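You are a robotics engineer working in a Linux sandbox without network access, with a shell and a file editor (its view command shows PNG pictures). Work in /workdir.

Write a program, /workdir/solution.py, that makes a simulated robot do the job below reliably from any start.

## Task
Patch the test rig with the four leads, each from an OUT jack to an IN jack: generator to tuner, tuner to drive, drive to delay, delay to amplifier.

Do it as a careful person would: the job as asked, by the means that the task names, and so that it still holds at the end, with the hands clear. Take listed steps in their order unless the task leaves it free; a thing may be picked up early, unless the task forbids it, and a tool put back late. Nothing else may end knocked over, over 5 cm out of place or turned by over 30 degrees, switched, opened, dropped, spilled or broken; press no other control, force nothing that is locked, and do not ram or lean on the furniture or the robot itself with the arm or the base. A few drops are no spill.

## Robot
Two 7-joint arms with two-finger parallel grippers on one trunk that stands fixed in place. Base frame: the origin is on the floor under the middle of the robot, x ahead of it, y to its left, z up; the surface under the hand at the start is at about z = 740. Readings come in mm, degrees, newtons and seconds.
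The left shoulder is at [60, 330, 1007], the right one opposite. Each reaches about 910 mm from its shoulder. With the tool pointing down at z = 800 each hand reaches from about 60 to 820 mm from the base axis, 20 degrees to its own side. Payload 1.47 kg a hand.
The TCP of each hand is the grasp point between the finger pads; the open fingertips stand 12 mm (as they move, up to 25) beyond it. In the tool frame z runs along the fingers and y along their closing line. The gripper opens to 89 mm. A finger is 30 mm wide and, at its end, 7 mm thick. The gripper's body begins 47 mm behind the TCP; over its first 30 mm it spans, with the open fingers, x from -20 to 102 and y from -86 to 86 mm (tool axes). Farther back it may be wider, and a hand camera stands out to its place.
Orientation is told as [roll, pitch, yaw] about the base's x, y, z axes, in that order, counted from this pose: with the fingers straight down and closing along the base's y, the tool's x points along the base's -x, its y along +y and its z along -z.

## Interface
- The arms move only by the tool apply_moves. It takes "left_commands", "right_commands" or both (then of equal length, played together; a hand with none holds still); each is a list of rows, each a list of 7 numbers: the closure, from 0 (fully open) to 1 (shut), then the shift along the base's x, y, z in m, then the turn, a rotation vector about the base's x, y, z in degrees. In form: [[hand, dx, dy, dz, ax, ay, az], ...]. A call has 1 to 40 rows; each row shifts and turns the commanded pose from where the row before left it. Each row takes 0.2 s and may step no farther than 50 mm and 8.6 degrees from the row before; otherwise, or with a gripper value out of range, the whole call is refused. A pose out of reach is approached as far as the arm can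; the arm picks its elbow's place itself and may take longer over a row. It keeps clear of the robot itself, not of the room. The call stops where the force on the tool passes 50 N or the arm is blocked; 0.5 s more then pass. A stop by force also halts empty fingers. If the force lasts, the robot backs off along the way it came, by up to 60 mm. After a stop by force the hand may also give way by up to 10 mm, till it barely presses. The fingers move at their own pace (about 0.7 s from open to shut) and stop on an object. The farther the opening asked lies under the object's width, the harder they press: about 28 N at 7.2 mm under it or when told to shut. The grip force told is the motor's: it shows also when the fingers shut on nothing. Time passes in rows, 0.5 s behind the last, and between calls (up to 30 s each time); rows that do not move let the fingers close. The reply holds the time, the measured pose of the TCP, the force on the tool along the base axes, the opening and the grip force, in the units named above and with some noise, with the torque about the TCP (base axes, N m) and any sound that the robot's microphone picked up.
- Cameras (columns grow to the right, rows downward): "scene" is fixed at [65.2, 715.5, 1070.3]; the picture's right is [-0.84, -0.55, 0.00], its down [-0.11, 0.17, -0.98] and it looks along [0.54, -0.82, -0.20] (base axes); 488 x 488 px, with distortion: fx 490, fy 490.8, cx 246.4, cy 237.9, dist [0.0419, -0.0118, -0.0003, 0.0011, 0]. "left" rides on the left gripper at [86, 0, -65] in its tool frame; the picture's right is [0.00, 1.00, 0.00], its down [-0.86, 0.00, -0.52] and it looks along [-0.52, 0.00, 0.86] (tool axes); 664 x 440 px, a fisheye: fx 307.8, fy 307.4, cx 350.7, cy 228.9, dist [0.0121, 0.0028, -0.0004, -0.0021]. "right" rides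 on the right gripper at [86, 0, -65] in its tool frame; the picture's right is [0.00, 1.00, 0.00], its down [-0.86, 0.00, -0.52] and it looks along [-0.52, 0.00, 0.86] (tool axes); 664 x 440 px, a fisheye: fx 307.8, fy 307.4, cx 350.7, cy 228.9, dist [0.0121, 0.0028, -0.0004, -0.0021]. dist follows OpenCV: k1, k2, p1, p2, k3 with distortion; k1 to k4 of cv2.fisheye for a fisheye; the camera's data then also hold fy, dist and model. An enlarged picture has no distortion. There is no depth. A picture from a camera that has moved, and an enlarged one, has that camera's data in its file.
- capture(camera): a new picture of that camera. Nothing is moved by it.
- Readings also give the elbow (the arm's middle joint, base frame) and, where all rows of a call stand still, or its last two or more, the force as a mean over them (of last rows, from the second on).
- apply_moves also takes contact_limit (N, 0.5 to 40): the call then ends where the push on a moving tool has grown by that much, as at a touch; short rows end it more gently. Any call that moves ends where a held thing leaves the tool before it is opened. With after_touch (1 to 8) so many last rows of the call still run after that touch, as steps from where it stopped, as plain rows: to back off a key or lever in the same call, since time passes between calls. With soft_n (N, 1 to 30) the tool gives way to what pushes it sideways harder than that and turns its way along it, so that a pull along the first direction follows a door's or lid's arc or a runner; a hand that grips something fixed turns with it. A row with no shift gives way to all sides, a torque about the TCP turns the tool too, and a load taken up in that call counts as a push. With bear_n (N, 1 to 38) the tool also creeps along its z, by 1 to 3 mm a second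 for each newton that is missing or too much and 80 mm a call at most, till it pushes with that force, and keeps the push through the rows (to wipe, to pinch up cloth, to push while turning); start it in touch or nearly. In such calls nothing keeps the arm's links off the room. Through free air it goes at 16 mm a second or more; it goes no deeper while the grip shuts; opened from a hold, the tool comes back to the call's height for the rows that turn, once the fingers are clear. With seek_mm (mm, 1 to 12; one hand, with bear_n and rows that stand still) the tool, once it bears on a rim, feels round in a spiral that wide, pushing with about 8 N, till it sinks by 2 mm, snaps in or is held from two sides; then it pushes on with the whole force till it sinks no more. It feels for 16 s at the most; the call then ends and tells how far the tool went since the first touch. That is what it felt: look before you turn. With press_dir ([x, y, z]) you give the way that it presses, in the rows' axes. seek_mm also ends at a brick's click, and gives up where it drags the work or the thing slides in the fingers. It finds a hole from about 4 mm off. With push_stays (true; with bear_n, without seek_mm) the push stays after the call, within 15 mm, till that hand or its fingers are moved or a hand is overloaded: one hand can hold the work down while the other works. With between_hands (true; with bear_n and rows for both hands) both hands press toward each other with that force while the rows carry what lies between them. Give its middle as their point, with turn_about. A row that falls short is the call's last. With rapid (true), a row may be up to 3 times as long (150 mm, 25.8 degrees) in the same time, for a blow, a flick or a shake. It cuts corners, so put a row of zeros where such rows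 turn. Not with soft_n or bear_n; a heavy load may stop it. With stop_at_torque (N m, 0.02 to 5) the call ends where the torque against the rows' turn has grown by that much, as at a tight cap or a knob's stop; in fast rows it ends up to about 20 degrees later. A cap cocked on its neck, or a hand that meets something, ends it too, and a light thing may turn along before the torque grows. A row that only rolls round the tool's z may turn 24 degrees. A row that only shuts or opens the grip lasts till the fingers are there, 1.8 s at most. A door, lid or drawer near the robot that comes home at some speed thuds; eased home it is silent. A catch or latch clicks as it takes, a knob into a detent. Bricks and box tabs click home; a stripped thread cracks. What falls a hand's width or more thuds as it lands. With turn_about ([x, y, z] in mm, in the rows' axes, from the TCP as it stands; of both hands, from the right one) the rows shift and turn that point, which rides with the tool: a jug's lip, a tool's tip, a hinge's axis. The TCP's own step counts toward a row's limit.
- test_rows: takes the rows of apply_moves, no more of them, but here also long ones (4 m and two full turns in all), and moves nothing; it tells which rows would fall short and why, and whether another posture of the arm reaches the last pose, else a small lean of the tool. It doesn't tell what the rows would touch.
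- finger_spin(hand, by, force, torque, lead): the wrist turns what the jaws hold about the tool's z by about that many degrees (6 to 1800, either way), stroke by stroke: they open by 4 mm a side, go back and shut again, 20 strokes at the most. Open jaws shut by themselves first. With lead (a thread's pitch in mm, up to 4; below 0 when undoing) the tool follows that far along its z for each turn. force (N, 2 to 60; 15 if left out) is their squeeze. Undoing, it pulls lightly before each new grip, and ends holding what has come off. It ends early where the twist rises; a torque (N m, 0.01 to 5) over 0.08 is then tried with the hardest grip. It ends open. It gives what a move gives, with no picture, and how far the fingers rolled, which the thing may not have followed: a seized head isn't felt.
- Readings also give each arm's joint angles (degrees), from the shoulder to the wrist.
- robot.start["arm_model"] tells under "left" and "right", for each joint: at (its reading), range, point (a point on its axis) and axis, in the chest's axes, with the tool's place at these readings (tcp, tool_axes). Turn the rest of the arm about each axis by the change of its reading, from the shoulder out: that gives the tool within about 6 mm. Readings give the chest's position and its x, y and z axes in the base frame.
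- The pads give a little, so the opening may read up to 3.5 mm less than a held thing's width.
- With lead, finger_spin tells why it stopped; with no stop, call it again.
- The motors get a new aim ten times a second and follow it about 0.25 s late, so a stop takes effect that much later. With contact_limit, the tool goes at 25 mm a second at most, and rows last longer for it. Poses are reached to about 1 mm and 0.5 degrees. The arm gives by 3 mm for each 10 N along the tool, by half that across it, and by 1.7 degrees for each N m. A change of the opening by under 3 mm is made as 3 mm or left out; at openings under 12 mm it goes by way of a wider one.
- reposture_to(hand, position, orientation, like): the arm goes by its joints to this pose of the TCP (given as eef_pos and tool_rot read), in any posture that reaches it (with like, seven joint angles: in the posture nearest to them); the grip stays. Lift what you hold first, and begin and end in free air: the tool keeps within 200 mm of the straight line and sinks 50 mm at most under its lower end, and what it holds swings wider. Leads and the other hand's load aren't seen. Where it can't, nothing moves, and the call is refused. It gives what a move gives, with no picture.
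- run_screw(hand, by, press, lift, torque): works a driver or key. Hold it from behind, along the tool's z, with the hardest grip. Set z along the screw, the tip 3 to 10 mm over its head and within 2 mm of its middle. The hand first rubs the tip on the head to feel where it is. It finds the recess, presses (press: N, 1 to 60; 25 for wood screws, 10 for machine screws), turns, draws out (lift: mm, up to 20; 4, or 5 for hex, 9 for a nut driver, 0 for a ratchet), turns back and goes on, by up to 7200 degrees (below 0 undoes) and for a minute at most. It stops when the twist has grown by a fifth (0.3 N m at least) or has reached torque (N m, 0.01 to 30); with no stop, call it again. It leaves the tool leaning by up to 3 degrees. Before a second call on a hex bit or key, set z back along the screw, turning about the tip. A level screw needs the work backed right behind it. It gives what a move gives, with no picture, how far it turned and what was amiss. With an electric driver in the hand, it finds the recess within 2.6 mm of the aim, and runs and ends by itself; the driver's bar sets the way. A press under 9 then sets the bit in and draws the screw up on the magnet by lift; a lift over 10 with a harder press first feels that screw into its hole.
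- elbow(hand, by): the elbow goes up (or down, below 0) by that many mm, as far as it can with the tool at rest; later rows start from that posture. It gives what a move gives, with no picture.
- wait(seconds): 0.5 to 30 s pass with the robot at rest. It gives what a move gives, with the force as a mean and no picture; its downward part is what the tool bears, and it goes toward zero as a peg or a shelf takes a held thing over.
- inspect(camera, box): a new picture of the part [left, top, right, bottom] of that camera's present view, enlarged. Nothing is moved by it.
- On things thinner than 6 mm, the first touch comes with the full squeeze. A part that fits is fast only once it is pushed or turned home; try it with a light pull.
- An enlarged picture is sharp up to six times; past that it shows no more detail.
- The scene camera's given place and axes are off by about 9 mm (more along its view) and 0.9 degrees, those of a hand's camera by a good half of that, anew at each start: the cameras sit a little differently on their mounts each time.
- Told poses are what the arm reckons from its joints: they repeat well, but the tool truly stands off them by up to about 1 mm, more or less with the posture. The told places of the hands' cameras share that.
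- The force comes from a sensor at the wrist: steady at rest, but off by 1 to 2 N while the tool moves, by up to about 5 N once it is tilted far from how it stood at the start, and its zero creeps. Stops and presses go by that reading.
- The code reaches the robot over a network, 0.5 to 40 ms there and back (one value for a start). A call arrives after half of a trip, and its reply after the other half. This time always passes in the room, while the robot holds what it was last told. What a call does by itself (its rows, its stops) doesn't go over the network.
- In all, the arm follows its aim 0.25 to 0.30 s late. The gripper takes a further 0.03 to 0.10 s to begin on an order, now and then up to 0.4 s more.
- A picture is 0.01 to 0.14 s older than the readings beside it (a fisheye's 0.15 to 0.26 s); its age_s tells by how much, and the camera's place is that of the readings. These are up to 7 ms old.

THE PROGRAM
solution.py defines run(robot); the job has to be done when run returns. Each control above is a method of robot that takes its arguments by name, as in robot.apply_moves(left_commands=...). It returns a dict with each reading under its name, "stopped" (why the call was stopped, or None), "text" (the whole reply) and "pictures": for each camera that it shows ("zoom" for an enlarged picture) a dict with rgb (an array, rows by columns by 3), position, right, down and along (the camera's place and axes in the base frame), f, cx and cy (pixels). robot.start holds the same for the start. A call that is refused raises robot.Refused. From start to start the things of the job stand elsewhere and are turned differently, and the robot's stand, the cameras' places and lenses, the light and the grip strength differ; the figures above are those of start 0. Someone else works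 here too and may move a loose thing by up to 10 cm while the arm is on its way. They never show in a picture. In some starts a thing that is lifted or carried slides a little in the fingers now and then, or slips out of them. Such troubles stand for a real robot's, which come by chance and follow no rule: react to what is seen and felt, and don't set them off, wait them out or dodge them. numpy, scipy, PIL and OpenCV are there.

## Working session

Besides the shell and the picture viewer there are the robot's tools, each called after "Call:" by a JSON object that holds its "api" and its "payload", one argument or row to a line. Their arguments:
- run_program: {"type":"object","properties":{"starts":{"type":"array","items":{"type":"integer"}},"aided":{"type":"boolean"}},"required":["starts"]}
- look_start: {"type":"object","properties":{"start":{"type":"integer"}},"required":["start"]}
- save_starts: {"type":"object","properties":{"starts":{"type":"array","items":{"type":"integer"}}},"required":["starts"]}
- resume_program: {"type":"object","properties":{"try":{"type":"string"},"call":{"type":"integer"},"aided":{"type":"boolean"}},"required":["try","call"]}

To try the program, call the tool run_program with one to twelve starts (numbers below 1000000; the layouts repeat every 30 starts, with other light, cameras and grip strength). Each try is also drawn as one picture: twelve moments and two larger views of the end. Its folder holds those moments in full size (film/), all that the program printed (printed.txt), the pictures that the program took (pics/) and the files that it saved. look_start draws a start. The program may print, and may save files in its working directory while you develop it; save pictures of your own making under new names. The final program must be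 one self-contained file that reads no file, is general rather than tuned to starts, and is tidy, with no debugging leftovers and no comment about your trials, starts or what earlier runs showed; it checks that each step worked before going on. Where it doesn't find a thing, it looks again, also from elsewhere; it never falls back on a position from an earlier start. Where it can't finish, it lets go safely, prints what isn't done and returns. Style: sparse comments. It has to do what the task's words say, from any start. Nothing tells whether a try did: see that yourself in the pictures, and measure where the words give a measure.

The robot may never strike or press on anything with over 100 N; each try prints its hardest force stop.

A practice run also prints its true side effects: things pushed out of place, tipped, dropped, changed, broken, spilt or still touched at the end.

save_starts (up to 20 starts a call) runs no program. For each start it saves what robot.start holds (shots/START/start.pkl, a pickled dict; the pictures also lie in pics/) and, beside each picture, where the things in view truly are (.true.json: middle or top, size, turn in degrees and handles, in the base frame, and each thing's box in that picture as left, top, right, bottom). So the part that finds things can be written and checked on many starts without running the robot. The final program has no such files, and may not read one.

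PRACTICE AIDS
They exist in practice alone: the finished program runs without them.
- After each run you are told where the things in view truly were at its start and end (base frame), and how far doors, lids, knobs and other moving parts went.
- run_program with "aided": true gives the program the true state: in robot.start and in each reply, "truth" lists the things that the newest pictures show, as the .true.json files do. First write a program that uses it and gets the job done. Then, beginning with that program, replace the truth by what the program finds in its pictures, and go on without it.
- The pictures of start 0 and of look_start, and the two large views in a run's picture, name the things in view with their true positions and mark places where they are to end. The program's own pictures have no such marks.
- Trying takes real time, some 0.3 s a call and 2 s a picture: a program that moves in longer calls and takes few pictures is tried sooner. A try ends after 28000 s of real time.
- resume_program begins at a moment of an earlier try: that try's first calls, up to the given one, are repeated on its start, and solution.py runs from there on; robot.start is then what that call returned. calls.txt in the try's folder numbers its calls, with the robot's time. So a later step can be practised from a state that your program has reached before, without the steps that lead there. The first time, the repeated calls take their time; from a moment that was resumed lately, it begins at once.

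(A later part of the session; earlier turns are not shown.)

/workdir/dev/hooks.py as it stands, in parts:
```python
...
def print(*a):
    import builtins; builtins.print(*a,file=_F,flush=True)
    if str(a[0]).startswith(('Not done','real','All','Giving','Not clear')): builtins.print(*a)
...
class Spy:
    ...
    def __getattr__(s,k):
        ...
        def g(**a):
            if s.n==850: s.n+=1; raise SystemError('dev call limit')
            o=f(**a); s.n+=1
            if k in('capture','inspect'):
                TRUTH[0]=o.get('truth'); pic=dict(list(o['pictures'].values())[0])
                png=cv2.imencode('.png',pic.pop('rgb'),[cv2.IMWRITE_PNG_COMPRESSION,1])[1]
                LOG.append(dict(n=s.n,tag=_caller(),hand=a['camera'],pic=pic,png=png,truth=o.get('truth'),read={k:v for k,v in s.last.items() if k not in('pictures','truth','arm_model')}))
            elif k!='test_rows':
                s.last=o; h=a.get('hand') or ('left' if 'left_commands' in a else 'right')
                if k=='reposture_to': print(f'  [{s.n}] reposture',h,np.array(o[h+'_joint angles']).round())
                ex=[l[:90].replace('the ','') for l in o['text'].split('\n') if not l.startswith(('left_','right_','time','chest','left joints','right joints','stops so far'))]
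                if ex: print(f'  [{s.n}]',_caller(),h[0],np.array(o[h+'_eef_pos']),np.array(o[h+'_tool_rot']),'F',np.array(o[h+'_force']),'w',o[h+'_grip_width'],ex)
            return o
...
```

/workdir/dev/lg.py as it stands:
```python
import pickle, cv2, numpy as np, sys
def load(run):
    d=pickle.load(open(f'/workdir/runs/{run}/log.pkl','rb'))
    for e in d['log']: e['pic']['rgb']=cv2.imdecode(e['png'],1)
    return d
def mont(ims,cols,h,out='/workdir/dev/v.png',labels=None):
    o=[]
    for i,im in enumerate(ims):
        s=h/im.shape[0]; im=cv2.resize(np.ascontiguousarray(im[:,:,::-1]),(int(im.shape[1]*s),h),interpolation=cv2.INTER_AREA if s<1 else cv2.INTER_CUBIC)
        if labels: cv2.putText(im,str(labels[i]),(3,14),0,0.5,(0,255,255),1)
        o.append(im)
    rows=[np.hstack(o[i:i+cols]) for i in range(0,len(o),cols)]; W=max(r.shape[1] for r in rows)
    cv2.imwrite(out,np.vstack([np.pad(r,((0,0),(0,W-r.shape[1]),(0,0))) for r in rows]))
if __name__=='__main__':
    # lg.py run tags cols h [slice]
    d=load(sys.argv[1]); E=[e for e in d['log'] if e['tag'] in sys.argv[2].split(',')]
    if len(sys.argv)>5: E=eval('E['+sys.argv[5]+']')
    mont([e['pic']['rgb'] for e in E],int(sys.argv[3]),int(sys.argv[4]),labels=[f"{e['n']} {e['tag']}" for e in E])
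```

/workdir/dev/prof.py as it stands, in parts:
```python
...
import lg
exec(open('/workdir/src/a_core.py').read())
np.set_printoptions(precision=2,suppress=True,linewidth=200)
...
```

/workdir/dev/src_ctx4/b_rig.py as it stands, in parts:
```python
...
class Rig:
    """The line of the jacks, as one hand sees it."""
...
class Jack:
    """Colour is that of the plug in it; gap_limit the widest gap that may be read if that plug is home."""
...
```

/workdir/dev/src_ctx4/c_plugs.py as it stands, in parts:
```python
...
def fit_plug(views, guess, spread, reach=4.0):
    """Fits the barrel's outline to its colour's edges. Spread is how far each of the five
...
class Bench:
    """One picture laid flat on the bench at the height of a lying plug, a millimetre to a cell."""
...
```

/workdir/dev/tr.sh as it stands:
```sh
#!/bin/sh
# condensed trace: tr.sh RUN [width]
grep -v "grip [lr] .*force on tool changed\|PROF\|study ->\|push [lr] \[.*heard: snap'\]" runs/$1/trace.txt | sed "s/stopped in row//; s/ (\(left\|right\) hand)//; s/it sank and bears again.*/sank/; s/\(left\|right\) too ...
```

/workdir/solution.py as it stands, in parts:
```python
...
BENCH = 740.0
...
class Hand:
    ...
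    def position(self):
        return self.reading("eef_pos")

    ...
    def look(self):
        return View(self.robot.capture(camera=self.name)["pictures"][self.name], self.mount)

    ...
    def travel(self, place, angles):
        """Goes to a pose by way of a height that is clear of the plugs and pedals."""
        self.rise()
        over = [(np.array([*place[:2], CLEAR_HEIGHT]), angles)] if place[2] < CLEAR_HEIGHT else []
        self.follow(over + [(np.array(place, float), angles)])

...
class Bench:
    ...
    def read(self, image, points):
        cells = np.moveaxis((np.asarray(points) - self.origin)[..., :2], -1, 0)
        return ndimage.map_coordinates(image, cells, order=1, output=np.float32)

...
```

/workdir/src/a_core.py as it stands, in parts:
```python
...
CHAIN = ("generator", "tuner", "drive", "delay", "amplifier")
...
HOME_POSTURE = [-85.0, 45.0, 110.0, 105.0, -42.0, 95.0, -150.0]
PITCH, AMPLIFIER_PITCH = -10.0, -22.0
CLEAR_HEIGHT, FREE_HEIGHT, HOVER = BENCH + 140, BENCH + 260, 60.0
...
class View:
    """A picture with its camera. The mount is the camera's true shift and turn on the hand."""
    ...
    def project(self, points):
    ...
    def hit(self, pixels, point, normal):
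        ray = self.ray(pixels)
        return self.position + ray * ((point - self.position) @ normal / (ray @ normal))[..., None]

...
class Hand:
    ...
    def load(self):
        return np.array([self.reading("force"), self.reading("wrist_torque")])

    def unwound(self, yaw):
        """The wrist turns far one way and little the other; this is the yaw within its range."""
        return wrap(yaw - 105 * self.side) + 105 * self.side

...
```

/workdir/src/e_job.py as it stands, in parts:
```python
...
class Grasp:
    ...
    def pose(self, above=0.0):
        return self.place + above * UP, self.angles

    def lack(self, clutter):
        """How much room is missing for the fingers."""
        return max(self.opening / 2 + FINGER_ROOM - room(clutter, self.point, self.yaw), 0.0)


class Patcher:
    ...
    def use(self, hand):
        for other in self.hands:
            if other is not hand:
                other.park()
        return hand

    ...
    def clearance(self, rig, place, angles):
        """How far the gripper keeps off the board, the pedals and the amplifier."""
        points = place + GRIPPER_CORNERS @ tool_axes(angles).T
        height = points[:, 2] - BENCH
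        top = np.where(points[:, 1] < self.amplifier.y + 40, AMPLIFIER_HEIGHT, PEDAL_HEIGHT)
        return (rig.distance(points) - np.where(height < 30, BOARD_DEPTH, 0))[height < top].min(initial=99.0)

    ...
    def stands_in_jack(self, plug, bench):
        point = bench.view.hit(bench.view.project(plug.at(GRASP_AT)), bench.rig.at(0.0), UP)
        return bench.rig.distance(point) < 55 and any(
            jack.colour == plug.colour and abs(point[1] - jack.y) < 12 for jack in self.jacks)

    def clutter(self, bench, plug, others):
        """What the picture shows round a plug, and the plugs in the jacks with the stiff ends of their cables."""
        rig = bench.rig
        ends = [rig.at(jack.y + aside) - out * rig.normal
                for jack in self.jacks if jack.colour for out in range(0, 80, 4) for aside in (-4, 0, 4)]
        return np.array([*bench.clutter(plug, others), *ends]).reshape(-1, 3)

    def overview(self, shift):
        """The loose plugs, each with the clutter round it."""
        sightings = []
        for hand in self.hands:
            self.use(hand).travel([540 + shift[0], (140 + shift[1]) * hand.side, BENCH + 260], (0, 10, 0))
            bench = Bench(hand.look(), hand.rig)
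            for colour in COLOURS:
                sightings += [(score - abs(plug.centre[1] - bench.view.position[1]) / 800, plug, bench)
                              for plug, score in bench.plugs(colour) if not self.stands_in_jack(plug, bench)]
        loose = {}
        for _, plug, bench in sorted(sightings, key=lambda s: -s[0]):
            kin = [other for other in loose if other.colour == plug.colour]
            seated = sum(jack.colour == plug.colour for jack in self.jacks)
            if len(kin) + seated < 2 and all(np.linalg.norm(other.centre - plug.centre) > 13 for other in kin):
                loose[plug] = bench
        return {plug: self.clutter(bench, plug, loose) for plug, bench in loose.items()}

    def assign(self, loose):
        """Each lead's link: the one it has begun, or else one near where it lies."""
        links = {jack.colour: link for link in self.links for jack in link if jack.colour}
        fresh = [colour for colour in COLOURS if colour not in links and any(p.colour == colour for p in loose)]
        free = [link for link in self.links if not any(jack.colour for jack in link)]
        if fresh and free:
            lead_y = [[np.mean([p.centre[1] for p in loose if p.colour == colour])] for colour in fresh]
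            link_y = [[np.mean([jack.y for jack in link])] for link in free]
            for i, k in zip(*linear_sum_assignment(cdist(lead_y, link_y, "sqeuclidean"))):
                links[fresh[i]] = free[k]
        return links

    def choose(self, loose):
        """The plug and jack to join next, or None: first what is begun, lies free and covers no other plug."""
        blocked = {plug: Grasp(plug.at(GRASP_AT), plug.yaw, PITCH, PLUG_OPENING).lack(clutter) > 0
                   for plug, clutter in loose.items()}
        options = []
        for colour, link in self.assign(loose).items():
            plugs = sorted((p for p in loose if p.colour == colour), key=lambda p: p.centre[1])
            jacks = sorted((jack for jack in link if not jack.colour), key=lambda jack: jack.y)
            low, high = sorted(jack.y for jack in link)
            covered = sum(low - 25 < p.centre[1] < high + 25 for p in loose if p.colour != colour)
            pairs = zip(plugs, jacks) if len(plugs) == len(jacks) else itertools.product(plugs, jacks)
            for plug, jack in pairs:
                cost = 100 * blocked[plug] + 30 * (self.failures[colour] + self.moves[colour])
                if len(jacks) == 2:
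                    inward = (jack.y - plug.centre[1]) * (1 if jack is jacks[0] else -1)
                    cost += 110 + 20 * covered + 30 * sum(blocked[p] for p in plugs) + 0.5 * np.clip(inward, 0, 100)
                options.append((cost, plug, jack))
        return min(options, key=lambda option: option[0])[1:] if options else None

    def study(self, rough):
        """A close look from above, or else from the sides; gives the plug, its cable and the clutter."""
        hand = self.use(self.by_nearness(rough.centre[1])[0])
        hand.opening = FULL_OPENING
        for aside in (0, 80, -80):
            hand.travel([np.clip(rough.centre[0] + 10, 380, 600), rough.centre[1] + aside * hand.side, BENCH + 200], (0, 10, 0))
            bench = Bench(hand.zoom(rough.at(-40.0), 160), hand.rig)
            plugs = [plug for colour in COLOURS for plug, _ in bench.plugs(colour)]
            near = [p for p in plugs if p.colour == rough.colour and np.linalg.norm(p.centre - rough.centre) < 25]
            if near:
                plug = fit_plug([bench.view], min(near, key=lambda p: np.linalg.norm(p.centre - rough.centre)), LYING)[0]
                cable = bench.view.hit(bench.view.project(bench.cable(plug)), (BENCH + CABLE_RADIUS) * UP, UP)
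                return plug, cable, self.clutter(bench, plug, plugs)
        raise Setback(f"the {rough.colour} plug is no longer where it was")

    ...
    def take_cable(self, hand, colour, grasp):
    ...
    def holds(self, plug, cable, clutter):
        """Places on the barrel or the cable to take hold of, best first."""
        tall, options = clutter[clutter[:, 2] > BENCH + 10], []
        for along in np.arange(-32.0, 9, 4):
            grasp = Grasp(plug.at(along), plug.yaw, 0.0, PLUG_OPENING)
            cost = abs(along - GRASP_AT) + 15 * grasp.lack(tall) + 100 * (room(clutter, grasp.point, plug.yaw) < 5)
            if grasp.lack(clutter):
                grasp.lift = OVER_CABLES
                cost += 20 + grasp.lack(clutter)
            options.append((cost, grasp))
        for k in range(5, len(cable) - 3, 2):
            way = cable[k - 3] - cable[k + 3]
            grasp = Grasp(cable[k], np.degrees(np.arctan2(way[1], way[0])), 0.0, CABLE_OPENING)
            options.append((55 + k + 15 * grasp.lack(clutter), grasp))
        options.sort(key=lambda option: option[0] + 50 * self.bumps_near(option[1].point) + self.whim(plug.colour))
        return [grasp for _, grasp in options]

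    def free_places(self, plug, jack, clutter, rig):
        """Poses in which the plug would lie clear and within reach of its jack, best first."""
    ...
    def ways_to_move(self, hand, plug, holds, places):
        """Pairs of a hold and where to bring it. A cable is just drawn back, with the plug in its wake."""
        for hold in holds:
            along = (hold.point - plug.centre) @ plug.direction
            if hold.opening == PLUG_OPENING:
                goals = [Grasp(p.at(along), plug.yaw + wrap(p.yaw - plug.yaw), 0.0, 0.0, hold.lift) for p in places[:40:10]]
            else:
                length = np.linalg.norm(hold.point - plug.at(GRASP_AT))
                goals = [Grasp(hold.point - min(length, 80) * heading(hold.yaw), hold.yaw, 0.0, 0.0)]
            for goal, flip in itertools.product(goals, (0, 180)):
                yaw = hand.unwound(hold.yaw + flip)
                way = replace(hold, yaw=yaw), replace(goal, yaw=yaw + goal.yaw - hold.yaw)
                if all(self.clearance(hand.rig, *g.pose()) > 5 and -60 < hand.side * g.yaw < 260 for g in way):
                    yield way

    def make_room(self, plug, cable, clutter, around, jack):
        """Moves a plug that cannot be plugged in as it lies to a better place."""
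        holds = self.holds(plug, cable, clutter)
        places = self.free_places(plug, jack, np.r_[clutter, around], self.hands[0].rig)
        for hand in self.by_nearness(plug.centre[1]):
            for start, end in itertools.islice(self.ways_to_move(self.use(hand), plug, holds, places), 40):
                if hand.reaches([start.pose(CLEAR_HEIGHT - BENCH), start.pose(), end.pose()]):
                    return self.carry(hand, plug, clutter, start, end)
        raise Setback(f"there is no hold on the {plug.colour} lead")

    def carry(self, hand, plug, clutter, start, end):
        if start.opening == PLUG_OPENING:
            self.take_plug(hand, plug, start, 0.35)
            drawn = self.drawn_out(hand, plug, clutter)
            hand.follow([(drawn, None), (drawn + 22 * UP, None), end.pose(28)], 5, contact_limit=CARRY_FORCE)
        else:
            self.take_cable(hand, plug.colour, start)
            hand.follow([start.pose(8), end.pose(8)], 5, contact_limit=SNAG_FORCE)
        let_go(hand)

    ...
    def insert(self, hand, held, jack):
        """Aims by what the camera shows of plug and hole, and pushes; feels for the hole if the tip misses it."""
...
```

View /workdir/dev/v.png

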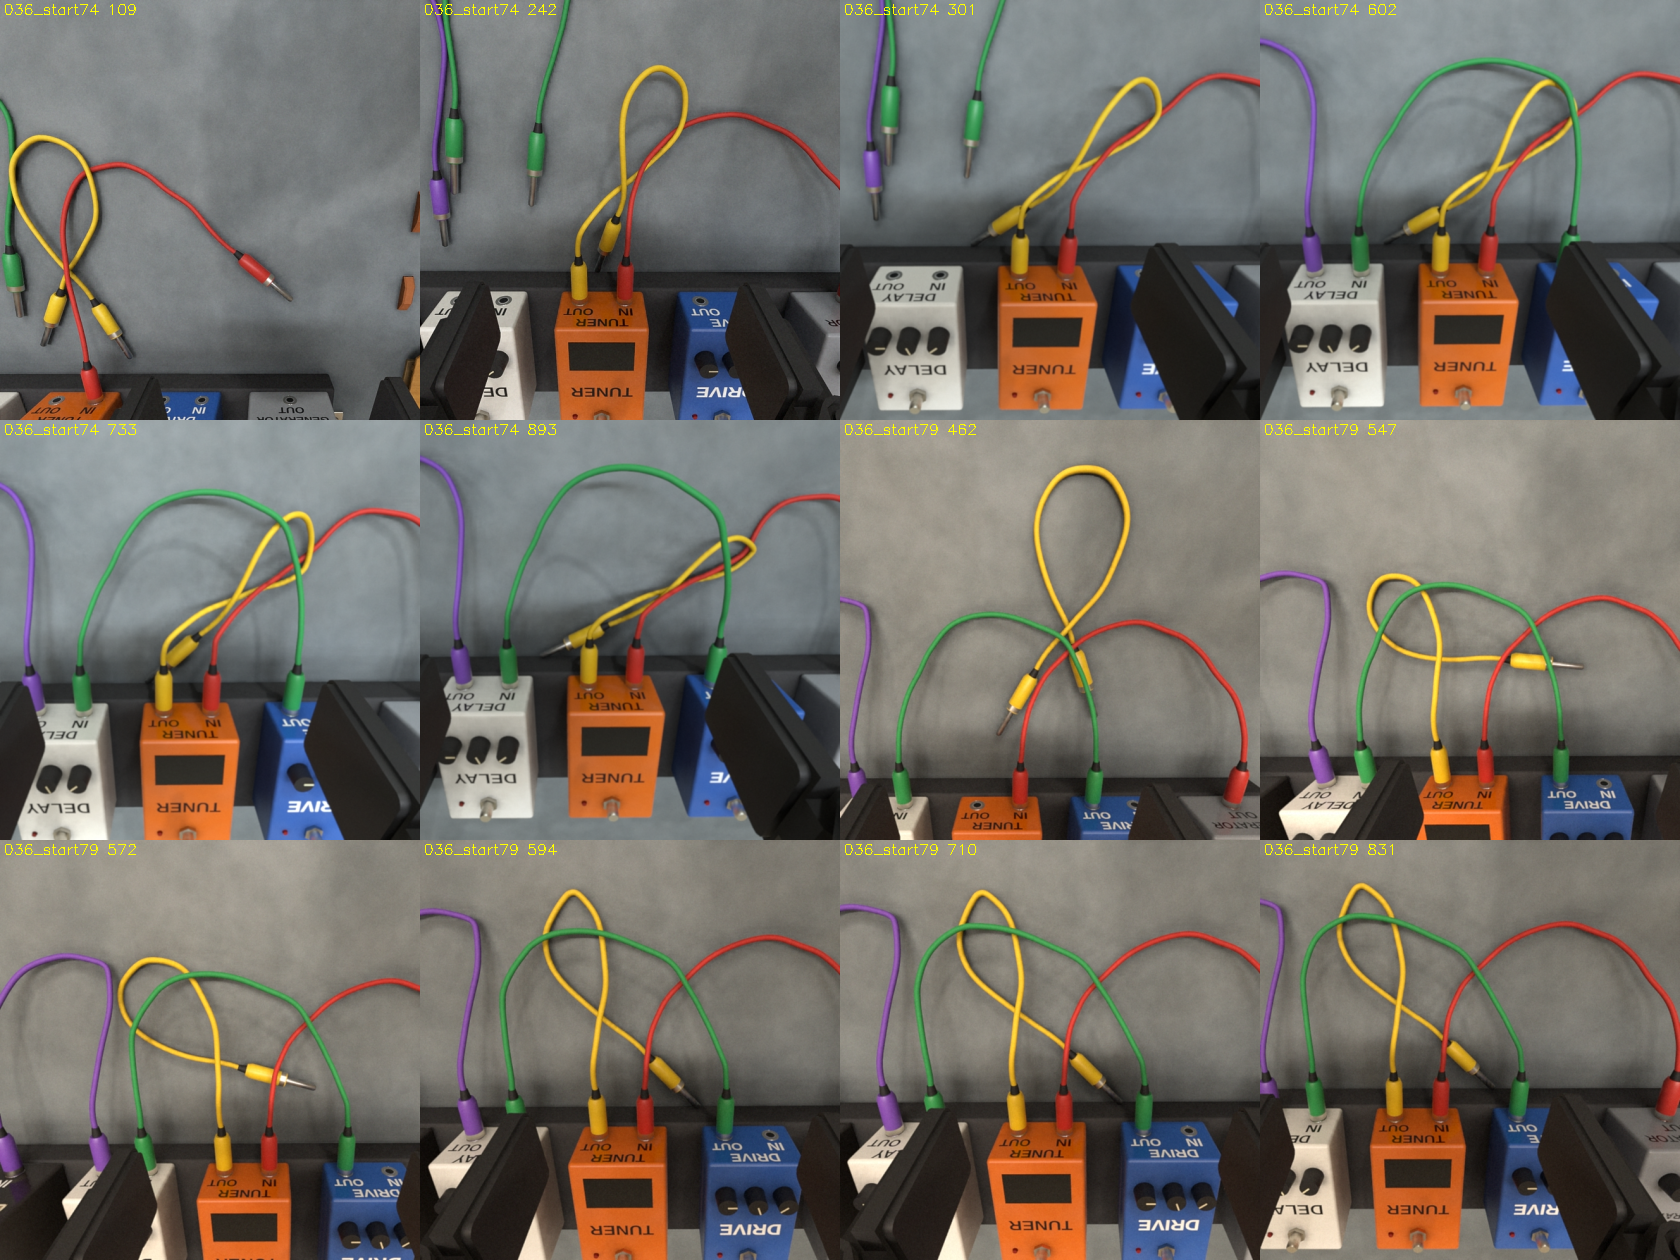

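```bash
cd /workdir && python3 - <<'EOF'
p='src/e_job.py'; s=open(p).read()
s=s.replace("cost = 100 * blocked[plug] + 30 * (self.failures[colour] + self.moves[colour])",
            "cost = 100 * blocked[plug] + 30 * max(self.failures[colour] + self.moves[colour] - 4, 0)")
s=s.replace("for k in range(5, len(cable) - 3, 2):","for k in range(3, len(cable) - 3, 2):")
s=s.replace("options.append((55 + k + 15 * grasp.lack(clutter), grasp))","options.append((45 + 4 * k + 6 * grasp.lack(clutter) + 15 * grasp.lack(tall), grasp))")
s=s.replace('''            self.take_cable(hand, plug.colour, start)
            hand.follow''','''            self.bumps.append(start.point)
            self.take_cable(hand, plug.colour, start)
            hand.follow''')
open(p,'w').write(s)
EOF
grep -n "overview ->" runs/036_start79/trace.txt | cut -c1-60 | sed -n 10,20p; sed -n '583,592p' runs/036_start79/calls.txt; sed -n '232,241p' runs/036_start74/calls.txt; python3 dev/resume.py 036_start79 586; sed -i 's/s.n==850/s.n==330/' solution.py
```

```text
80:[383] overview -> p[537  -4]y75r23 y[612  65]y-30r8 y[589
86:[407] overview -> p[658 -86]y5r27 y[612  65]y-30r8 y[591 
96:[460] overview -> y[612  65]y-30r8 y[591 131]y20r7
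102:[475] overview -> y[608  66]y-30r8 y[589 132]y20r8
107:[497] overview -> y[598  42]y-30r33 y[592 136]y30r6
117:[545] overview -> y[595 120]y85r3
126:[570] overview -> y[623  78]y75r1
133:[592] overview -> y[667  95]y40r1
141:[617] overview -> y[667  86]y40r0
149:[642] overview -> y[668  81]y35r0
157:[668] overview -> y[669  98]y40r8
583 1067.8 s apply_moves
584 1068.9 s apply_moves
585 1077.5 s apply_moves
586 1079.4 s apply_moves
587 1083.7 s apply_moves
588 1085.8 s apply_moves
589 1085.8 s capture
590 1088.4 s apply_moves
591 1090.6 s apply_moves
592 1090.6 s capture
232 407.1 s apply_moves
233 408.3 s apply_moves
234 408.4 s inspect
235 412.6 s apply_moves
236 414.8 s apply_moves
237 414.8 s capture
238 417.8 s apply_moves
239 419.9 s apply_moves
240 419.9 s capture
241 422.8 s apply_moves
{'tuner IN': 'red', 'generator OUT': 'red', 'drive OUT': 'green', 'delay IN': 'green', 'amplifier IN': 'purple', 'delay OUT': 'purple', 'tuner OUT': 'yellow'}
```

Call:
{"api": "resume_program", "payload": {
  "try": "036_start79",
  "call": 586,
  "aided": true
}}

```text
start 79: the program ran to its end; ended at 1758 s after 341 calls; force stops 0; side effects: none; picture: runs/037_start79/film.png
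truly, at the start (base frame, mm): red patch lead middle [502.0, 260.0, 743.0]; red plug middle [607.0, 326.0, 747.0], turned -74.0 degrees; red plug middle [626.0, 258.0, 747.0], turned -74.0 degrees; yellow patch lead middle [484.0, 57.0, 743.0]; yellow plug middle [594.0, 114.0, 747.0], turned -79.0 degrees; yellow plug middle [607.0, 45.0, 747.0], turned -80.0 degrees; green patch lead middle [466.0, -13.0, 745.0]; green plug middle [590.0, -18.0, 747.0], turned -103.0 degrees; green plug middle [568.0, -78.0, 747.0], turned -108.0 degrees; purple patch lead middle [489.0, -133.0, 743.0]; purple plug middle [612.0, -138.0, 747.0], turned -109.0 degrees; purple plug middle [590.0, -204.0, 747.0], turned -109.0 degrees; cedar brace middle [520.0, 391.0, 745.0], turned 0.0 degrees; cedar brace middle [520.0, 433.0, 745.0], turned 0.0 degrees; cedar brace middle [600.0, 391.0, 745.0], turned 0.0 degrees; finger brace middle [520.0, 475.0, 746.0], turned 0.0 degrees
truly, at the end (base frame, mm): red patch lead middle [586.0, 170.0, 765.0]; red plug middle [692.0, 270.0, 788.0], turned -90.0 degrees; red plug middle [692.0, 72.0, 788.0], turned -90.0 degrees; yellow patch lead middle [578.0, 18.0, 755.0]; yellow plug middle [662.0, 94.0, 747.0], turned 137.0 degrees; yellow plug middle [692.0, 32.0, 788.0], turned 90.0 degrees; green patch lead middle [582.0, 40.0, 771.0]; green plug middle [692.0, 140.0, 788.0], turned -89.0 degrees; green plug middle [692.0, -36.0, 788.0], turned -90.0 degrees; purple patch lead middle [577.0, -106.0, 767.0]; purple plug middle [692.0, -76.0, 788.0], turned -90.0 degrees; purple plug middle [692.0, -158.0, 788.0], turned -90.0 degrees; cedar brace middle [520.0, 391.0, 745.0], turned 0.0 degrees; cedar brace middle [520.0, 433.0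, 745.0], turned 0.0 degrees; finger brace middle [520.0, 475.0, 746.0], turned 0.0 degrees; cedar brace middle [600.0, 391.0, 745.0], turned 0.0 degrees
Not done: tuner to drive
Giving up CRASH SystemError('dev call limit')
real 760 calls 339
```

```bash
cd /workdir; ls runs | tail -3; sh dev/tr.sh 037_start79 150 | grep -v "nominal\|reposture\|choose" | head -70; python3 dev/lg.py 037_start79 study,take_cable 6 280 :24
```

```text
036_start83
036_start88
037_start79
[6] overview -> y[669 95]y40r3
[10] carry l yellow[667.8 95.9]y46 along -130 G[576.7 3. 742.3]y37o14 lift 0.0 to G[512.9 -45.2 742.3]y37o0
 [17] carry l [549.2 -17.7 773.8] [-0.2 -0.4 37.7] F [3.7 0.4 1.5] w 3.1 [' 12: TOUCH
Trying again: the left hand did not get to [513. -45. 773.]: 12: the force on the tool changed by as much as was asked; the commanded pose now lies on
 [22] let_go l [569. -11.8 845.2] [ 0.2 -0.6 37.2] F [ 2.8 0.1 -0.4] w 26.0 [' 18: TOUCH
[31] overview -> y[669 88]y40r1
[35] carry l yellow[667.7 86.3]y39 along -121 G[582. -0.6 742.3]y41o14 lift 0.0 to G[521.5 -53. 742.3]y41o0
 [42] carry l [552.8 -25.2 774.4] [-0.4 0. 41.2] F [4.4 0.4 1.1] w 3.1 [' 13: TOUCH
Trying again: the left hand did not get to [522. -53. 773.]: 13: the force on the tool changed by as much as was asked; the commanded pose now lies on
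 [47] let_go l [571.4 -18.2 839.1] [-0.3 -0.3 41.8] F [ 2.6 0.1 -0.7] w 26.0 [' 17: TOUCH
[56] overview -> y[667 94]y40r1
[60] carry l yellow[666.9 95.3]y43 along -146 G[566.4 -10.7 742.3]y25o14 lift 0.0 to G[494.1 -44.9 742.3]y25o0
Trying again: something is under the fingers
[71] overview -> y[663 90]y40r1
[75] carry l yellow[666.9 95.]y41 along -176 G[514. 1.8 742.3]y-52o14 lift 0.0 to G[465.3 65.2 742.3]y-52o0
Trying again: something is under the fingers
[86] overview -> y[663 89]y40r0
[90] carry l yellow[666.9 95.5]y42 along -121 G[584.9 5.1 742.3]y45o14 lift 0.0 to G[528.6 -51.7 742.3]y45o0
 [97] carry l [554.7 -25.6 774.8] [-0.2 -0.1 45.5] F [3.8 0.4 1.5] w 3.1 [' 14: TOUCH
Trying again: the left hand did not get to [529. -52. 773.]: 14: the force on the tool changed by as much as was asked; the commanded pose now lies on
 [102] let_go l [572.3 -15.6 845.5] [-0.3 -0.3 45.3] F [ 2.7 -0.1 -0.7] w 26.0 [' 18: TOUCH
[112] overview -> y[665 107]y40r11
[116] carry l yellow[665.3 106.8]y45 along -170 G[512.1 20.3 742.3]y247o14 lift 0.0 to G[543.6 93.8 742.3]y247o0
Trying again: something is under the fingers
[127] overview -> y[616 32]y-5r11
[133] carry l yellow[614.9 29.1]y-16 along -20 G[595.7 34.7]y-16o20 lift 4.8 to G[579.5 177.9]y-15o0
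Trying again: the yellow plug is not clearly in sight
[142] overview -> y[607 34]y20r11
[146] carry l yellow[588.6 28.9]y-127 along -32 G[608. 54.3]y53o20 lift 4.8 to G[475.3 128.]y150o0
Trying again: the fingers shut to 3.6 mm
[163] overview -> y[662 111]y45r11
[167] carry l yellow[661.4 109.5]y42 along -172 G[542.1 -14.6 742.3]y-8o14 lift 0.0 to G[462.8 -3.9 742.3]y-8o0
Trying again: something is under the fingers
[178] overview -> y[636 78]y-120r1
Trying again: the yellow plug is no longer where it was
[190] overview -> y[663 109]y40r21
[194] carry l yellow[661.4 109.3]y43 along -182 G[519.1 -5.3 742.3]y-43o14 lift 0.0 to G[460.7 49.3 742.3]y-43o0
Trying again: something is under the fingers
[205] overview -> y[637 78]y-115r0
Trying again: the yellow plug is no longer where it was
[217] overview -> y[662 111]y45r23
[221] carry l yellow[661.8 108.9]y45 along -73 G[614.9 52.4 742.3]y58o14 lift 0.0 to G[582.1 0.2 742.3]y58o0
Trying again: something is under the fingers
[232] overview -> y[609 32]y25r11
[236] carry r yellow[594. 40.9]y174 along -4 G[598. 40.5]y-6o20 lift 4.8 to G[487.2 76.1]y-180o0
Trying again: the yellow plug is not clearly in sight
[245] overview -> y[662 110]y45r22
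[249] carry l yellow[660.5 110.9]y47 along -153 G[567. -11.5 742.3]y27o14 lift 0.0 to G[495.6 -47.5 742.3]y27o0
Trying again: something is under the fingers
[260] overview -> y[637 77]y-115r1
Trying again: the yellow plug is no longer where it was
[272] overview -> y[662 112]y45r24
[276] carry l yellow[660.3 111.6]y48 along -181 G[514.9 -1. 742.3]y109o14 lift 0.0 to G[489. 74.7 742.3]y109o0
Trying again: something is under the fingers
[287] overview -> y[660 115]y50r6
[291] carry l yellow[659.9 110.9]y48 along -73 G[615.6 52. 742.3]y59o14 lift 0.0 to G[583.4 -0.9 742.3]y59o0
Trying again: something is under the fingers
[302] overview -> y[660 113]y50r6
[306] carry l yellow[660.1 111.2]y51 along -173 G[544.9 -17.8 742.3]y-3o14 lift 0.0 to G[465.1 -13. 742.3]y-3o0
Trying again: something is under the fingers
[317] overview -> y[660 114]y50r6
[321] carry l yellow[660.9 111.8]y50 along -146 G[576.8 -8.3 742.3]y38o14 lift 0.0 to G[513.4 -57.2 742.3]y38o0
 [328] carry l [554.4 -24.9 773.8] [-0.3 -0.4 38.1] F [3.6 1. 0.9] w 3.6 [' 11: TOUCH
Trying again: the left hand did not get to [513. -57. 773.]: 11: the force on the tool changed by as much as was asked; the commanded pose now lies on
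 [334] let_go l [572.1 -15.3 854.5] [ 0.3 -0.3 37.9] F [ 3.2 0.8 -1.5] w 25.2 [' 20: TOUCH
Not done: tuner to drive
Giving up CRASH SystemError('dev call limit')
Traceback (most recent call last):
 File "solution.py", line 1270, in run
 try: _run(SPY[0])
```

View /workdir/dev/v.png

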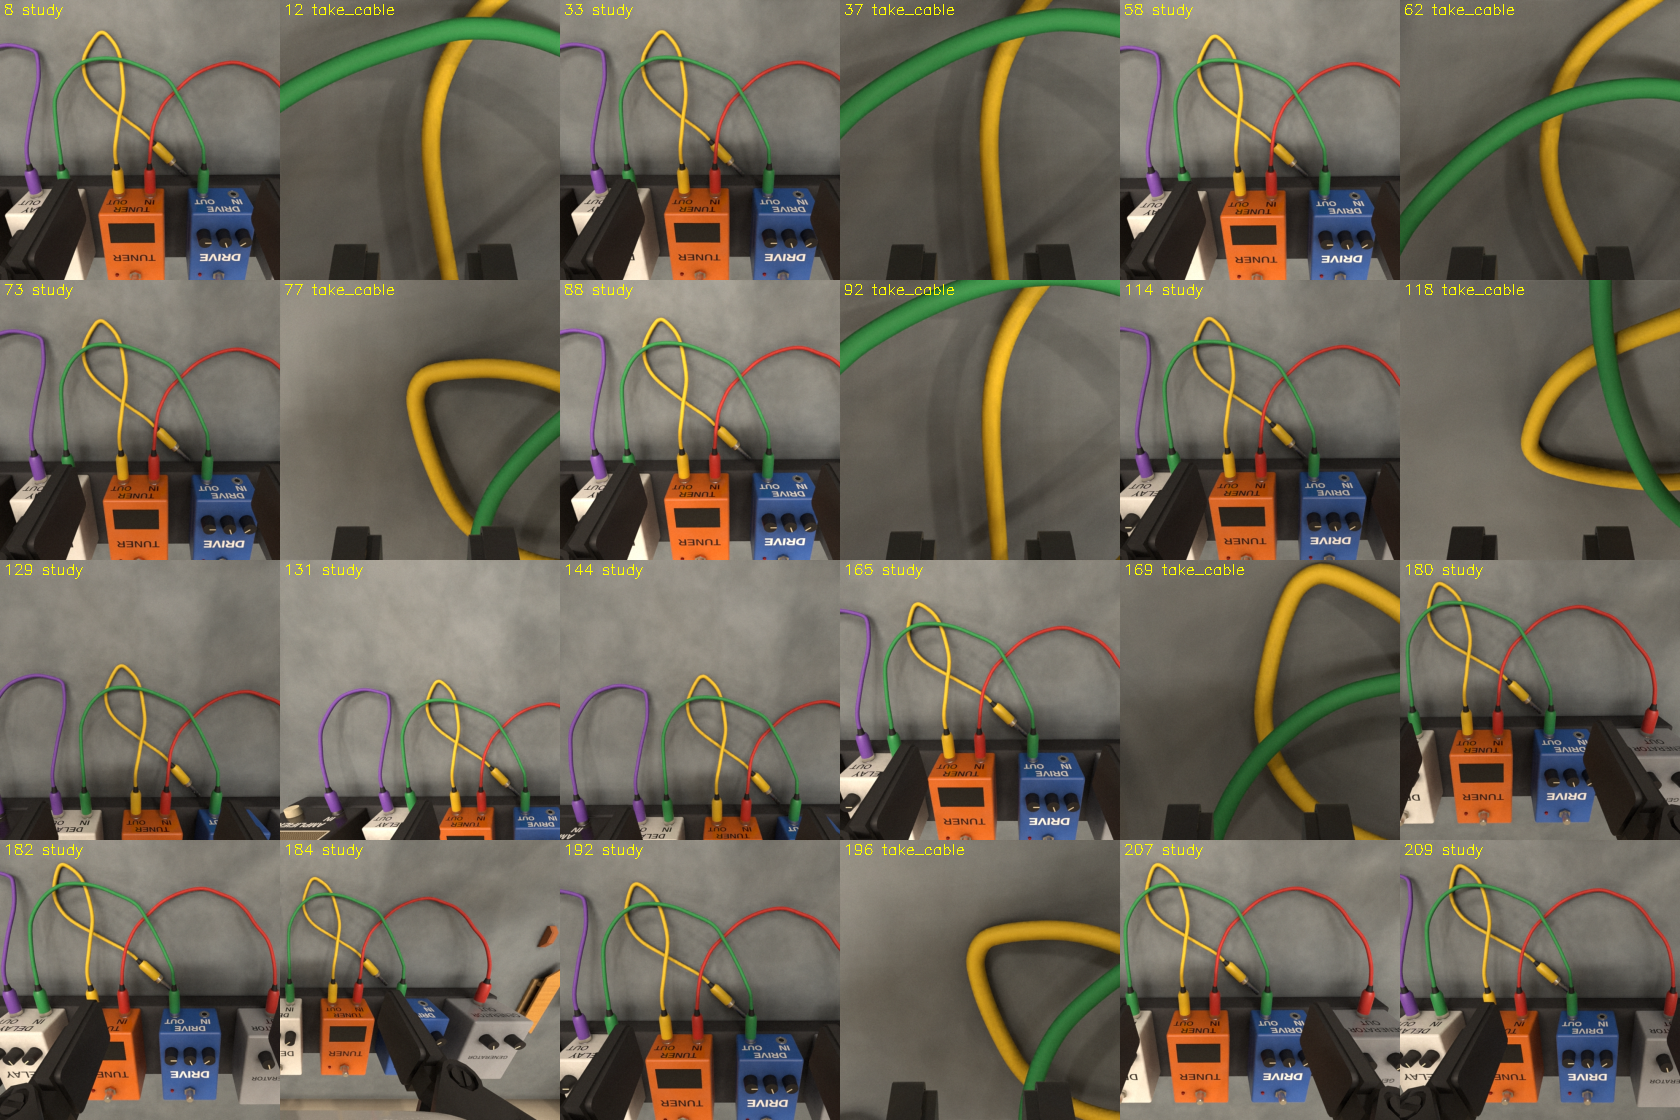

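```bash
cd /workdir && python3 - <<'EOF'
p='src/e_job.py'; s=open(p).read()
old=s[s.index("            for goal, flip in itertools.product(goals, (0, 180)):"):s.index("    def make_room(")]
new='''            for goal, pitch, flip in itertools.product(goals, (0.0, STEEP_PITCH), (0, 180)):
                yaw = hand.unwound(hold.yaw + flip)
                way = replace(hold, yaw=yaw, pitch=pitch), replace(goal, yaw=yaw + goal.yaw - hold.yaw, pitch=pitch)
                if all(self.clearance(hand.rig, *g.pose()) > 5 and -60 < hand.side * g.yaw < 260 for g in way):
                    yield way

'''
s=s.replace(old,new).replace("AMPLIFIER_PITCH","STEEP_PITCH")
open(p,'w').write(s)
p='src/a_core.py'; s=open(p).read(); s=s.replace("AMPLIFIER_PITCH","STEEP_PITCH"); open(p,'w').write(s)
EOF
./build.sh; cat dev/dbg.py; cat > dev/holds_dbg.py <<'EOF'
import sys; sys.path.insert(0,'/workdir'); sys.path.insert(0,'/workdir/dev')
import os; os.chdir('/tmp')
import numpy as np, solution as S, builtins
from lg import load
class H(S.Hand):
    def __init__(s,side,rig): s.side=side; s.rig=rig
NOM={'generator OUT':220,'drive IN':130,'drive OUT':90,'tuner IN':22,'tuner OUT':-18,'delay IN':-86,'delay OUT':-126,'amplifier IN':-208}
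for run,n,sh,seated,col,jn in (('037_start79',8,50,'generator OUT,tuner IN,tuner OUT,drive OUT,delay IN,delay OUT,amplifier IN','yellow','drive IN'),
   ('037_start79',165,50,'generator OUT,tuner IN,tuner OUT,drive OUT,delay IN,delay OUT,amplifier IN','yellow','drive IN'),
   ('036_start79',547,50,'generator OUT,tuner IN,tuner OUT,drive OUT,delay IN,delay OUT,amplifier IN','yellow','drive IN'),
   ('036_start74',242,0,'generator OUT,tuner IN,tuner OUT','yellow','drive IN'),('036_start74',301,0,'generator OUT,tuner IN,tuner OUT','yellow','drive IN')):
    d=load(run); e=[e for e in d['log'] if e['n']==n][0]; rig=S.Rig(*d['rig'][e['hand']])
    b=S.Bench(S.View(e['pic'],d['mount'][e['hand']]),rig)
    cols=dict(zip(S.CHAIN,('red','yellow','green','purple')))
    links=[[S.Jack(m,NOM[m]+sh,cols[a] if m in seated else None) for m in (a+' OUT',c+' IN')] for a,c in zip(S.CHAIN,S.CHAIN[1:])]
    h=H(1,rig); P=S.Patcher([h],links); jack=[j for j in P.jacks if j.name==jn][0]
    plugs=[p for c in S.COLOURS for p,_ in b.plugs(c)]
    plug=S.fit_plug([b.view],[p for p in plugs if p.colour==col and not P.stands_in_jack(p,b)][0],S.LYING)[0]
    cable=b.view.hit(b.view.project(b.cable(plug)),(S.BENCH+2.3)*S.UP,S.UP); cl=P.clutter(b,plug,plugs); tall=cl[cl[:,2]>S.BENCH+10]
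    print(run,n,plug.centre,round(plug.yaw),'plugs',[(p.colour[0],p.centre[:2].round()) for p in plugs if p.colour==col or p.centre[0]>620])
    places=P.free_places(plug,jack,cl,rig)
    for g in P.holds(plug,cable,cl)[:14]:
        w=next(P.ways_to_move(h,plug,[g],places),None)
        print('   along %.0f open %d lack %.0f tall %.0f'%((g.point-plug.centre)@plug.direction,g.opening,g.lack(cl),g.lack(tall)), None if w is None else (round(w[0].yaw),w[0].pitch,w[1].point[:2].round()))
EOF
python3 dev/holds_dbg.py
```

```text
import sys; sys.path.insert(0,'/workdir/dev'); sys.path.insert(0,'/workdir')
from lg import *
import glob
src=''.join(open(f).read() for f in sorted(glob.glob('/workdir/src/[a-e]_*.py'))); exec(src)
np.set_printoptions(precision=1,suppress=True,linewidth=200)
def entry(run,n):
    d=load(run); e=min(d['log'],key=lambda e:abs(e['n']-n)); h=e['hand']
    return Bench(View(e['pic'],d['mount'][h]),Rig(*d['rig'][h]))
037_start79 8 [667.8  95.9 746.9] 46 plugs [('y', array([669.,  96.])), ('y', array([613.,  23.]))]
   along 8 open 20 lack 0 tall 0 None
   along 4 open 20 lack 2 tall 2 None
   along 0 open 20 lack 5 tall 5 None
   along -130 open 14 lack 0 tall 0 (37, 0.0, array([513., -45.]))
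   along -138 open 14 lack 0 tall 0 (30, 0.0, array([501., -42.]))
   along -146 open 14 lack 0 tall 0 (21, 0.0, array([488., -34.]))
   along -4 open 20 lack 10 tall 10 None
   along -171 open 14 lack 0 tall 0 (-55, 0.0, array([465.,  74.]))
   along -169 open 14 lack 0 tall 0 (96, 0.0, array([499.,  96.]))
   along -65 open 14 lack 7 tall 7 (49, 0.0, array([587.,  10.]))
   along -162 open 14 lack 0 tall 0 (243, 0.0, array([546.,  95.]))
   along -153 open 14 lack 14 tall 0 (12, 0.0, array([477., -24.]))
   along -171 open 14 lack 8 tall 0 (-40, 0.0, array([456.,  55.]))
   along -159 open 14 lack 14 tall 0 (1, 0.0, array([467.,  -9.]))
037_start79 165 [661.4 109.5 746.9] 42 plugs [('y', array([663., 109.])), ('y', array([606.,  20.]))]
   along -12 open 20 lack 0 tall 0 (42, -22.0, array([615., 188.]))
   along -8 open 20 lack 0 tall 0 None
   along -4 open 20 lack 0 tall 0 None
   along 0 open 20 lack 0 tall 0 None
   along 4 open 20 lack 0 tall 0 None
   along -16 open 20 lack 3 tall 3 (42, -22.0, array([611., 186.]))
   along 8 open 20 lack 3 tall 3 None
   along -73 open 14 lack 5 tall 0 (58, 0.0, array([582.,   1.]))
   along -20 open 20 lack 6 tall 6 (42, -22.0, array([608., 184.]))
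   along -144 open 14 lack 0 tall 0 (37, 0.0, array([509., -55.]))
   along -152 open 14 lack 0 tall 0 (27, 0.0, array([494., -47.]))
   along -24 open 20 lack 8 tall 8 (42, -22.0, array([604., 182.]))
   along -182 open 14 lack 0 tall 0 (106, 0.0, array([492.,  77.]))
   along -176 open 14 lack 2 tall 0 (253, 0.0, array([538.,  85.]))
036_start79 547 [596.6 121.3 746.9] 84 plugs [('y', array([597., 122.])), ('y', array([583.,  34.]))]
   along -59 open 14 lack 10 tall 0 (91, 0.0, array([594.,  16.]))
   along -123 open 14 lack 0 tall 0 (68, 0.0, array([557., -76.]))
   along -12 open 20 lack 15 tall 0 (84, 0.0, array([602., 176.]))
   along -131 open 14 lack 0 tall 0 (59, 0.0, array([543., -78.]))
   along -16 open 20 lack 17 tall 0 (84, 0.0, array([599., 174.]))
   along -51 open 14 lack 14 tall 0 (89, 0.0, array([592.,  32.]))
   along -8 open 20 lack 18 tall 0 (84, 0.0, array([606., 178.]))
   along -4 open 20 lack 18 tall 0 (84, 0.0, array([609., 180.]))
   along -20 open 20 lack 17 tall 0 (84, 0.0, array([596., 172.]))
   along -24 open 20 lack 17 tall 0 (84, 0.0, array([592., 170.]))
   along 0 open 20 lack 18 tall 0 (84, 0.0, array([613., 182.]))
   along 4 open 20 lack 18 tall 0 (84, 0.0, array([616., 184.]))
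   along -28 open 20 lack 17 tall 0 (84, 0.0, array([589., 168.]))
   along 8 open 20 lack 18 tall 0 (84, 0.0, array([620., 186.]))
036_start74 242 [665.3   5.6 746.9] -20 plugs [('y', array([669.,   5.])), ('y', array([615.,  16.])), ('p', array([ 628., -146.]))]
   along -108 open 14 lack 0 tall 0 (-2, 0.0, array([475.,  23.]))
   along -116 open 14 lack 0 tall 0 (-7, 0.0, array([467.,  30.]))
   along -124 open 14 lack 0 tall 0 (-14, 0.0, array([461.,  41.]))
   along -132 open 14 lack 0 tall 0 (-23, 0.0, array([457.,  55.]))
   along -140 open 14 lack 0 tall 0 (-32, 0.0, array([456.,  70.]))
   along -148 open 14 lack 0 tall 0 (-45, 0.0, array([460.,  89.]))
   along 8 open 20 lack 8 tall 8 None
   along -155 open 14 lack 0 tall 0 (117, 0.0, array([475., 110.]))
   along -160 open 14 lack 0 tall 0 (94, 0.0, array([503., 126.]))
   along 4 open 20 lack 9 tall 9 None
   along -162 open 14 lack 0 tall 0 (251, 0.0, array([537., 130.]))
   along -160 open 14 lack 0 tall 0 (229, 0.0, array([567., 122.]))
   along -156 open 14 lack 0 tall 0 (30, 0.0, array([590., 107.]))
   along 0 open 20 lack 11 tall 11 None
036_start74 301 [628.7  16.  746.9] 124 plugs [('y', array([673., -36.])), ('y', array([627.,  14.])), ('y', array([605.,  40.])), ('p', array([ 626., -149.]))]
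   along -51 open 14 lack 14 tall 14 None
   along -59 open 14 lack 14 tall 14 None
   along -12 open 20 lack 18 tall 18 None
   along -16 open 20 lack 18 tall 18 None
   along -8 open 20 lack 18 tall 18 None
   along -20 open 20 lack 18 tall 18 None
   along -4 open 20 lack 18 tall 18 None
   along -24 open 20 lack 18 tall 18 None
   along 0 open 20 lack 18 tall 18 None
   along -28 open 20 lack 18 tall 18 None
   along 4 open 20 lack 18 tall 18 None
   along -32 open 20 lack 18 tall 18 None
   along 8 open 20 lack 18 tall 18 None
```

```bash
cd /workdir && python3 - <<'EOF'
p='src/e_job.py'; s=open(p).read()
old=s[s.index("    def overview(self, shift):"):s.index("    def assign(")]
new='''    def loose_plugs(self, benches):
        """The best sightings, as many of a colour as are not in a jack, each with the picture that shows it."""
        sightings = [(score - abs(plug.centre[1] - bench.view.position[1]) / 800, plug, bench)
                     for bench in benches for colour in COLOURS for plug, score in bench.plugs(colour)
                     if not self.stands_in_jack(plug, bench)]
        loose = {}
        for _, plug, bench in sorted(sightings, key=lambda s: -s[0]):
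            kin = [other for other in loose if other.colour == plug.colour]
            seated = sum(jack.colour == plug.colour for jack in self.jacks)
            if len(kin) + seated < 2 and all(np.linalg.norm(other.centre - plug.centre) > 13 for other in kin):
                loose[plug] = bench
        return loose

    def overview(self, shift):
        """The loose plugs, each with the clutter round it."""
        benches = []
        for hand in self.hands:
            self.use(hand).travel([540 + shift[0], (140 + shift[1]) * hand.side, BENCH + 260], (0, 10, 0))
            benches.append(Bench(hand.look(), hand.rig))
        loose = self.loose_plugs(benches)
        return {plug: self.clutter(bench, plug, loose) for plug, bench in loose.items()}

'''
s=s.replace(old,new)
s=s.replace("            plugs = [plug for colour in COLOURS for plug, _ in bench.plugs(colour)]\n","            plugs = self.loose_plugs([bench])\n")
open(p,'w').write(s)
EOF
python3 dev/resume.py 036_start79 586; sed -i 's/s.n==850/s.n==330/' solution.py
```

```text
{'tuner IN': 'red', 'generator OUT': 'red', 'drive OUT': 'green', 'delay IN': 'green', 'amplifier IN': 'purple', 'delay OUT': 'purple', 'tuner OUT': 'yellow'}
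```

Call:
{"api": "resume_program", "payload": {
  "try": "036_start79",
  "call": 586,
  "aided": true
}}

```text
start 79: the program ran to its end; ended at 1718 s after 316 calls; force stops 0; side effects: none; picture: runs/038_start79/film.png
truly, at the start (base frame, mm): red patch lead middle [502.0, 260.0, 743.0]; red plug middle [607.0, 326.0, 747.0], turned -74.0 degrees; red plug middle [626.0, 258.0, 747.0], turned -74.0 degrees; yellow patch lead middle [484.0, 57.0, 743.0]; yellow plug middle [594.0, 114.0, 747.0], turned -79.0 degrees; yellow plug middle [607.0, 45.0, 747.0], turned -80.0 degrees; green patch lead middle [466.0, -13.0, 745.0]; green plug middle [590.0, -18.0, 747.0], turned -103.0 degrees; green plug middle [568.0, -78.0, 747.0], turned -108.0 degrees; purple patch lead middle [489.0, -133.0, 743.0]; purple plug middle [612.0, -138.0, 747.0], turned -109.0 degrees; purple plug middle [590.0, -204.0, 747.0], turned -109.0 degrees; cedar brace middle [520.0, 391.0, 745.0], turned 0.0 degrees; cedar brace middle [520.0, 433.0, 745.0], turned 0.0 degrees; cedar brace middle [600.0, 391.0, 745.0], turned 0.0 degrees; finger brace middle [520.0, 475.0, 746.0], turned 0.0 degrees
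truly, at the end (base frame, mm): red patch lead middle [586.0, 170.0, 764.0]; red plug middle [692.0, 270.0, 788.0], turned -90.0 degrees; red plug middle [692.0, 72.0, 788.0], turned -90.0 degrees; yellow patch lead middle [594.0, 103.0, 771.0]; yellow plug middle [692.0, 180.0, 788.0], turned 91.0 degrees; yellow plug middle [692.0, 32.0, 788.0], turned 90.0 degrees; green patch lead middle [581.0, 46.0, 773.0]; green plug middle [692.0, 140.0, 788.0], turned -90.0 degrees; green plug middle [692.0, -36.0, 788.0], turned -90.0 degrees; purple patch lead middle [577.0, -107.0, 767.0]; purple plug middle [692.0, -76.0, 788.0], turned -90.0 degrees; purple plug middle [692.0, -158.0, 788.0], turned -90.0 degrees; cedar brace middle [520.0, 391.0, 745.0], turned 0.0 degrees; cedar brace middle [520.0, 433.0, 745.0], turned 0.0 degrees; finger brace middle [520.0, 475.0, 746.0], turned 0.0 degrees; cedar brace middle [600.0, 391.0, 745.0], turned 0.0 degrees
All four leads are patched.
real 684 calls 313
```

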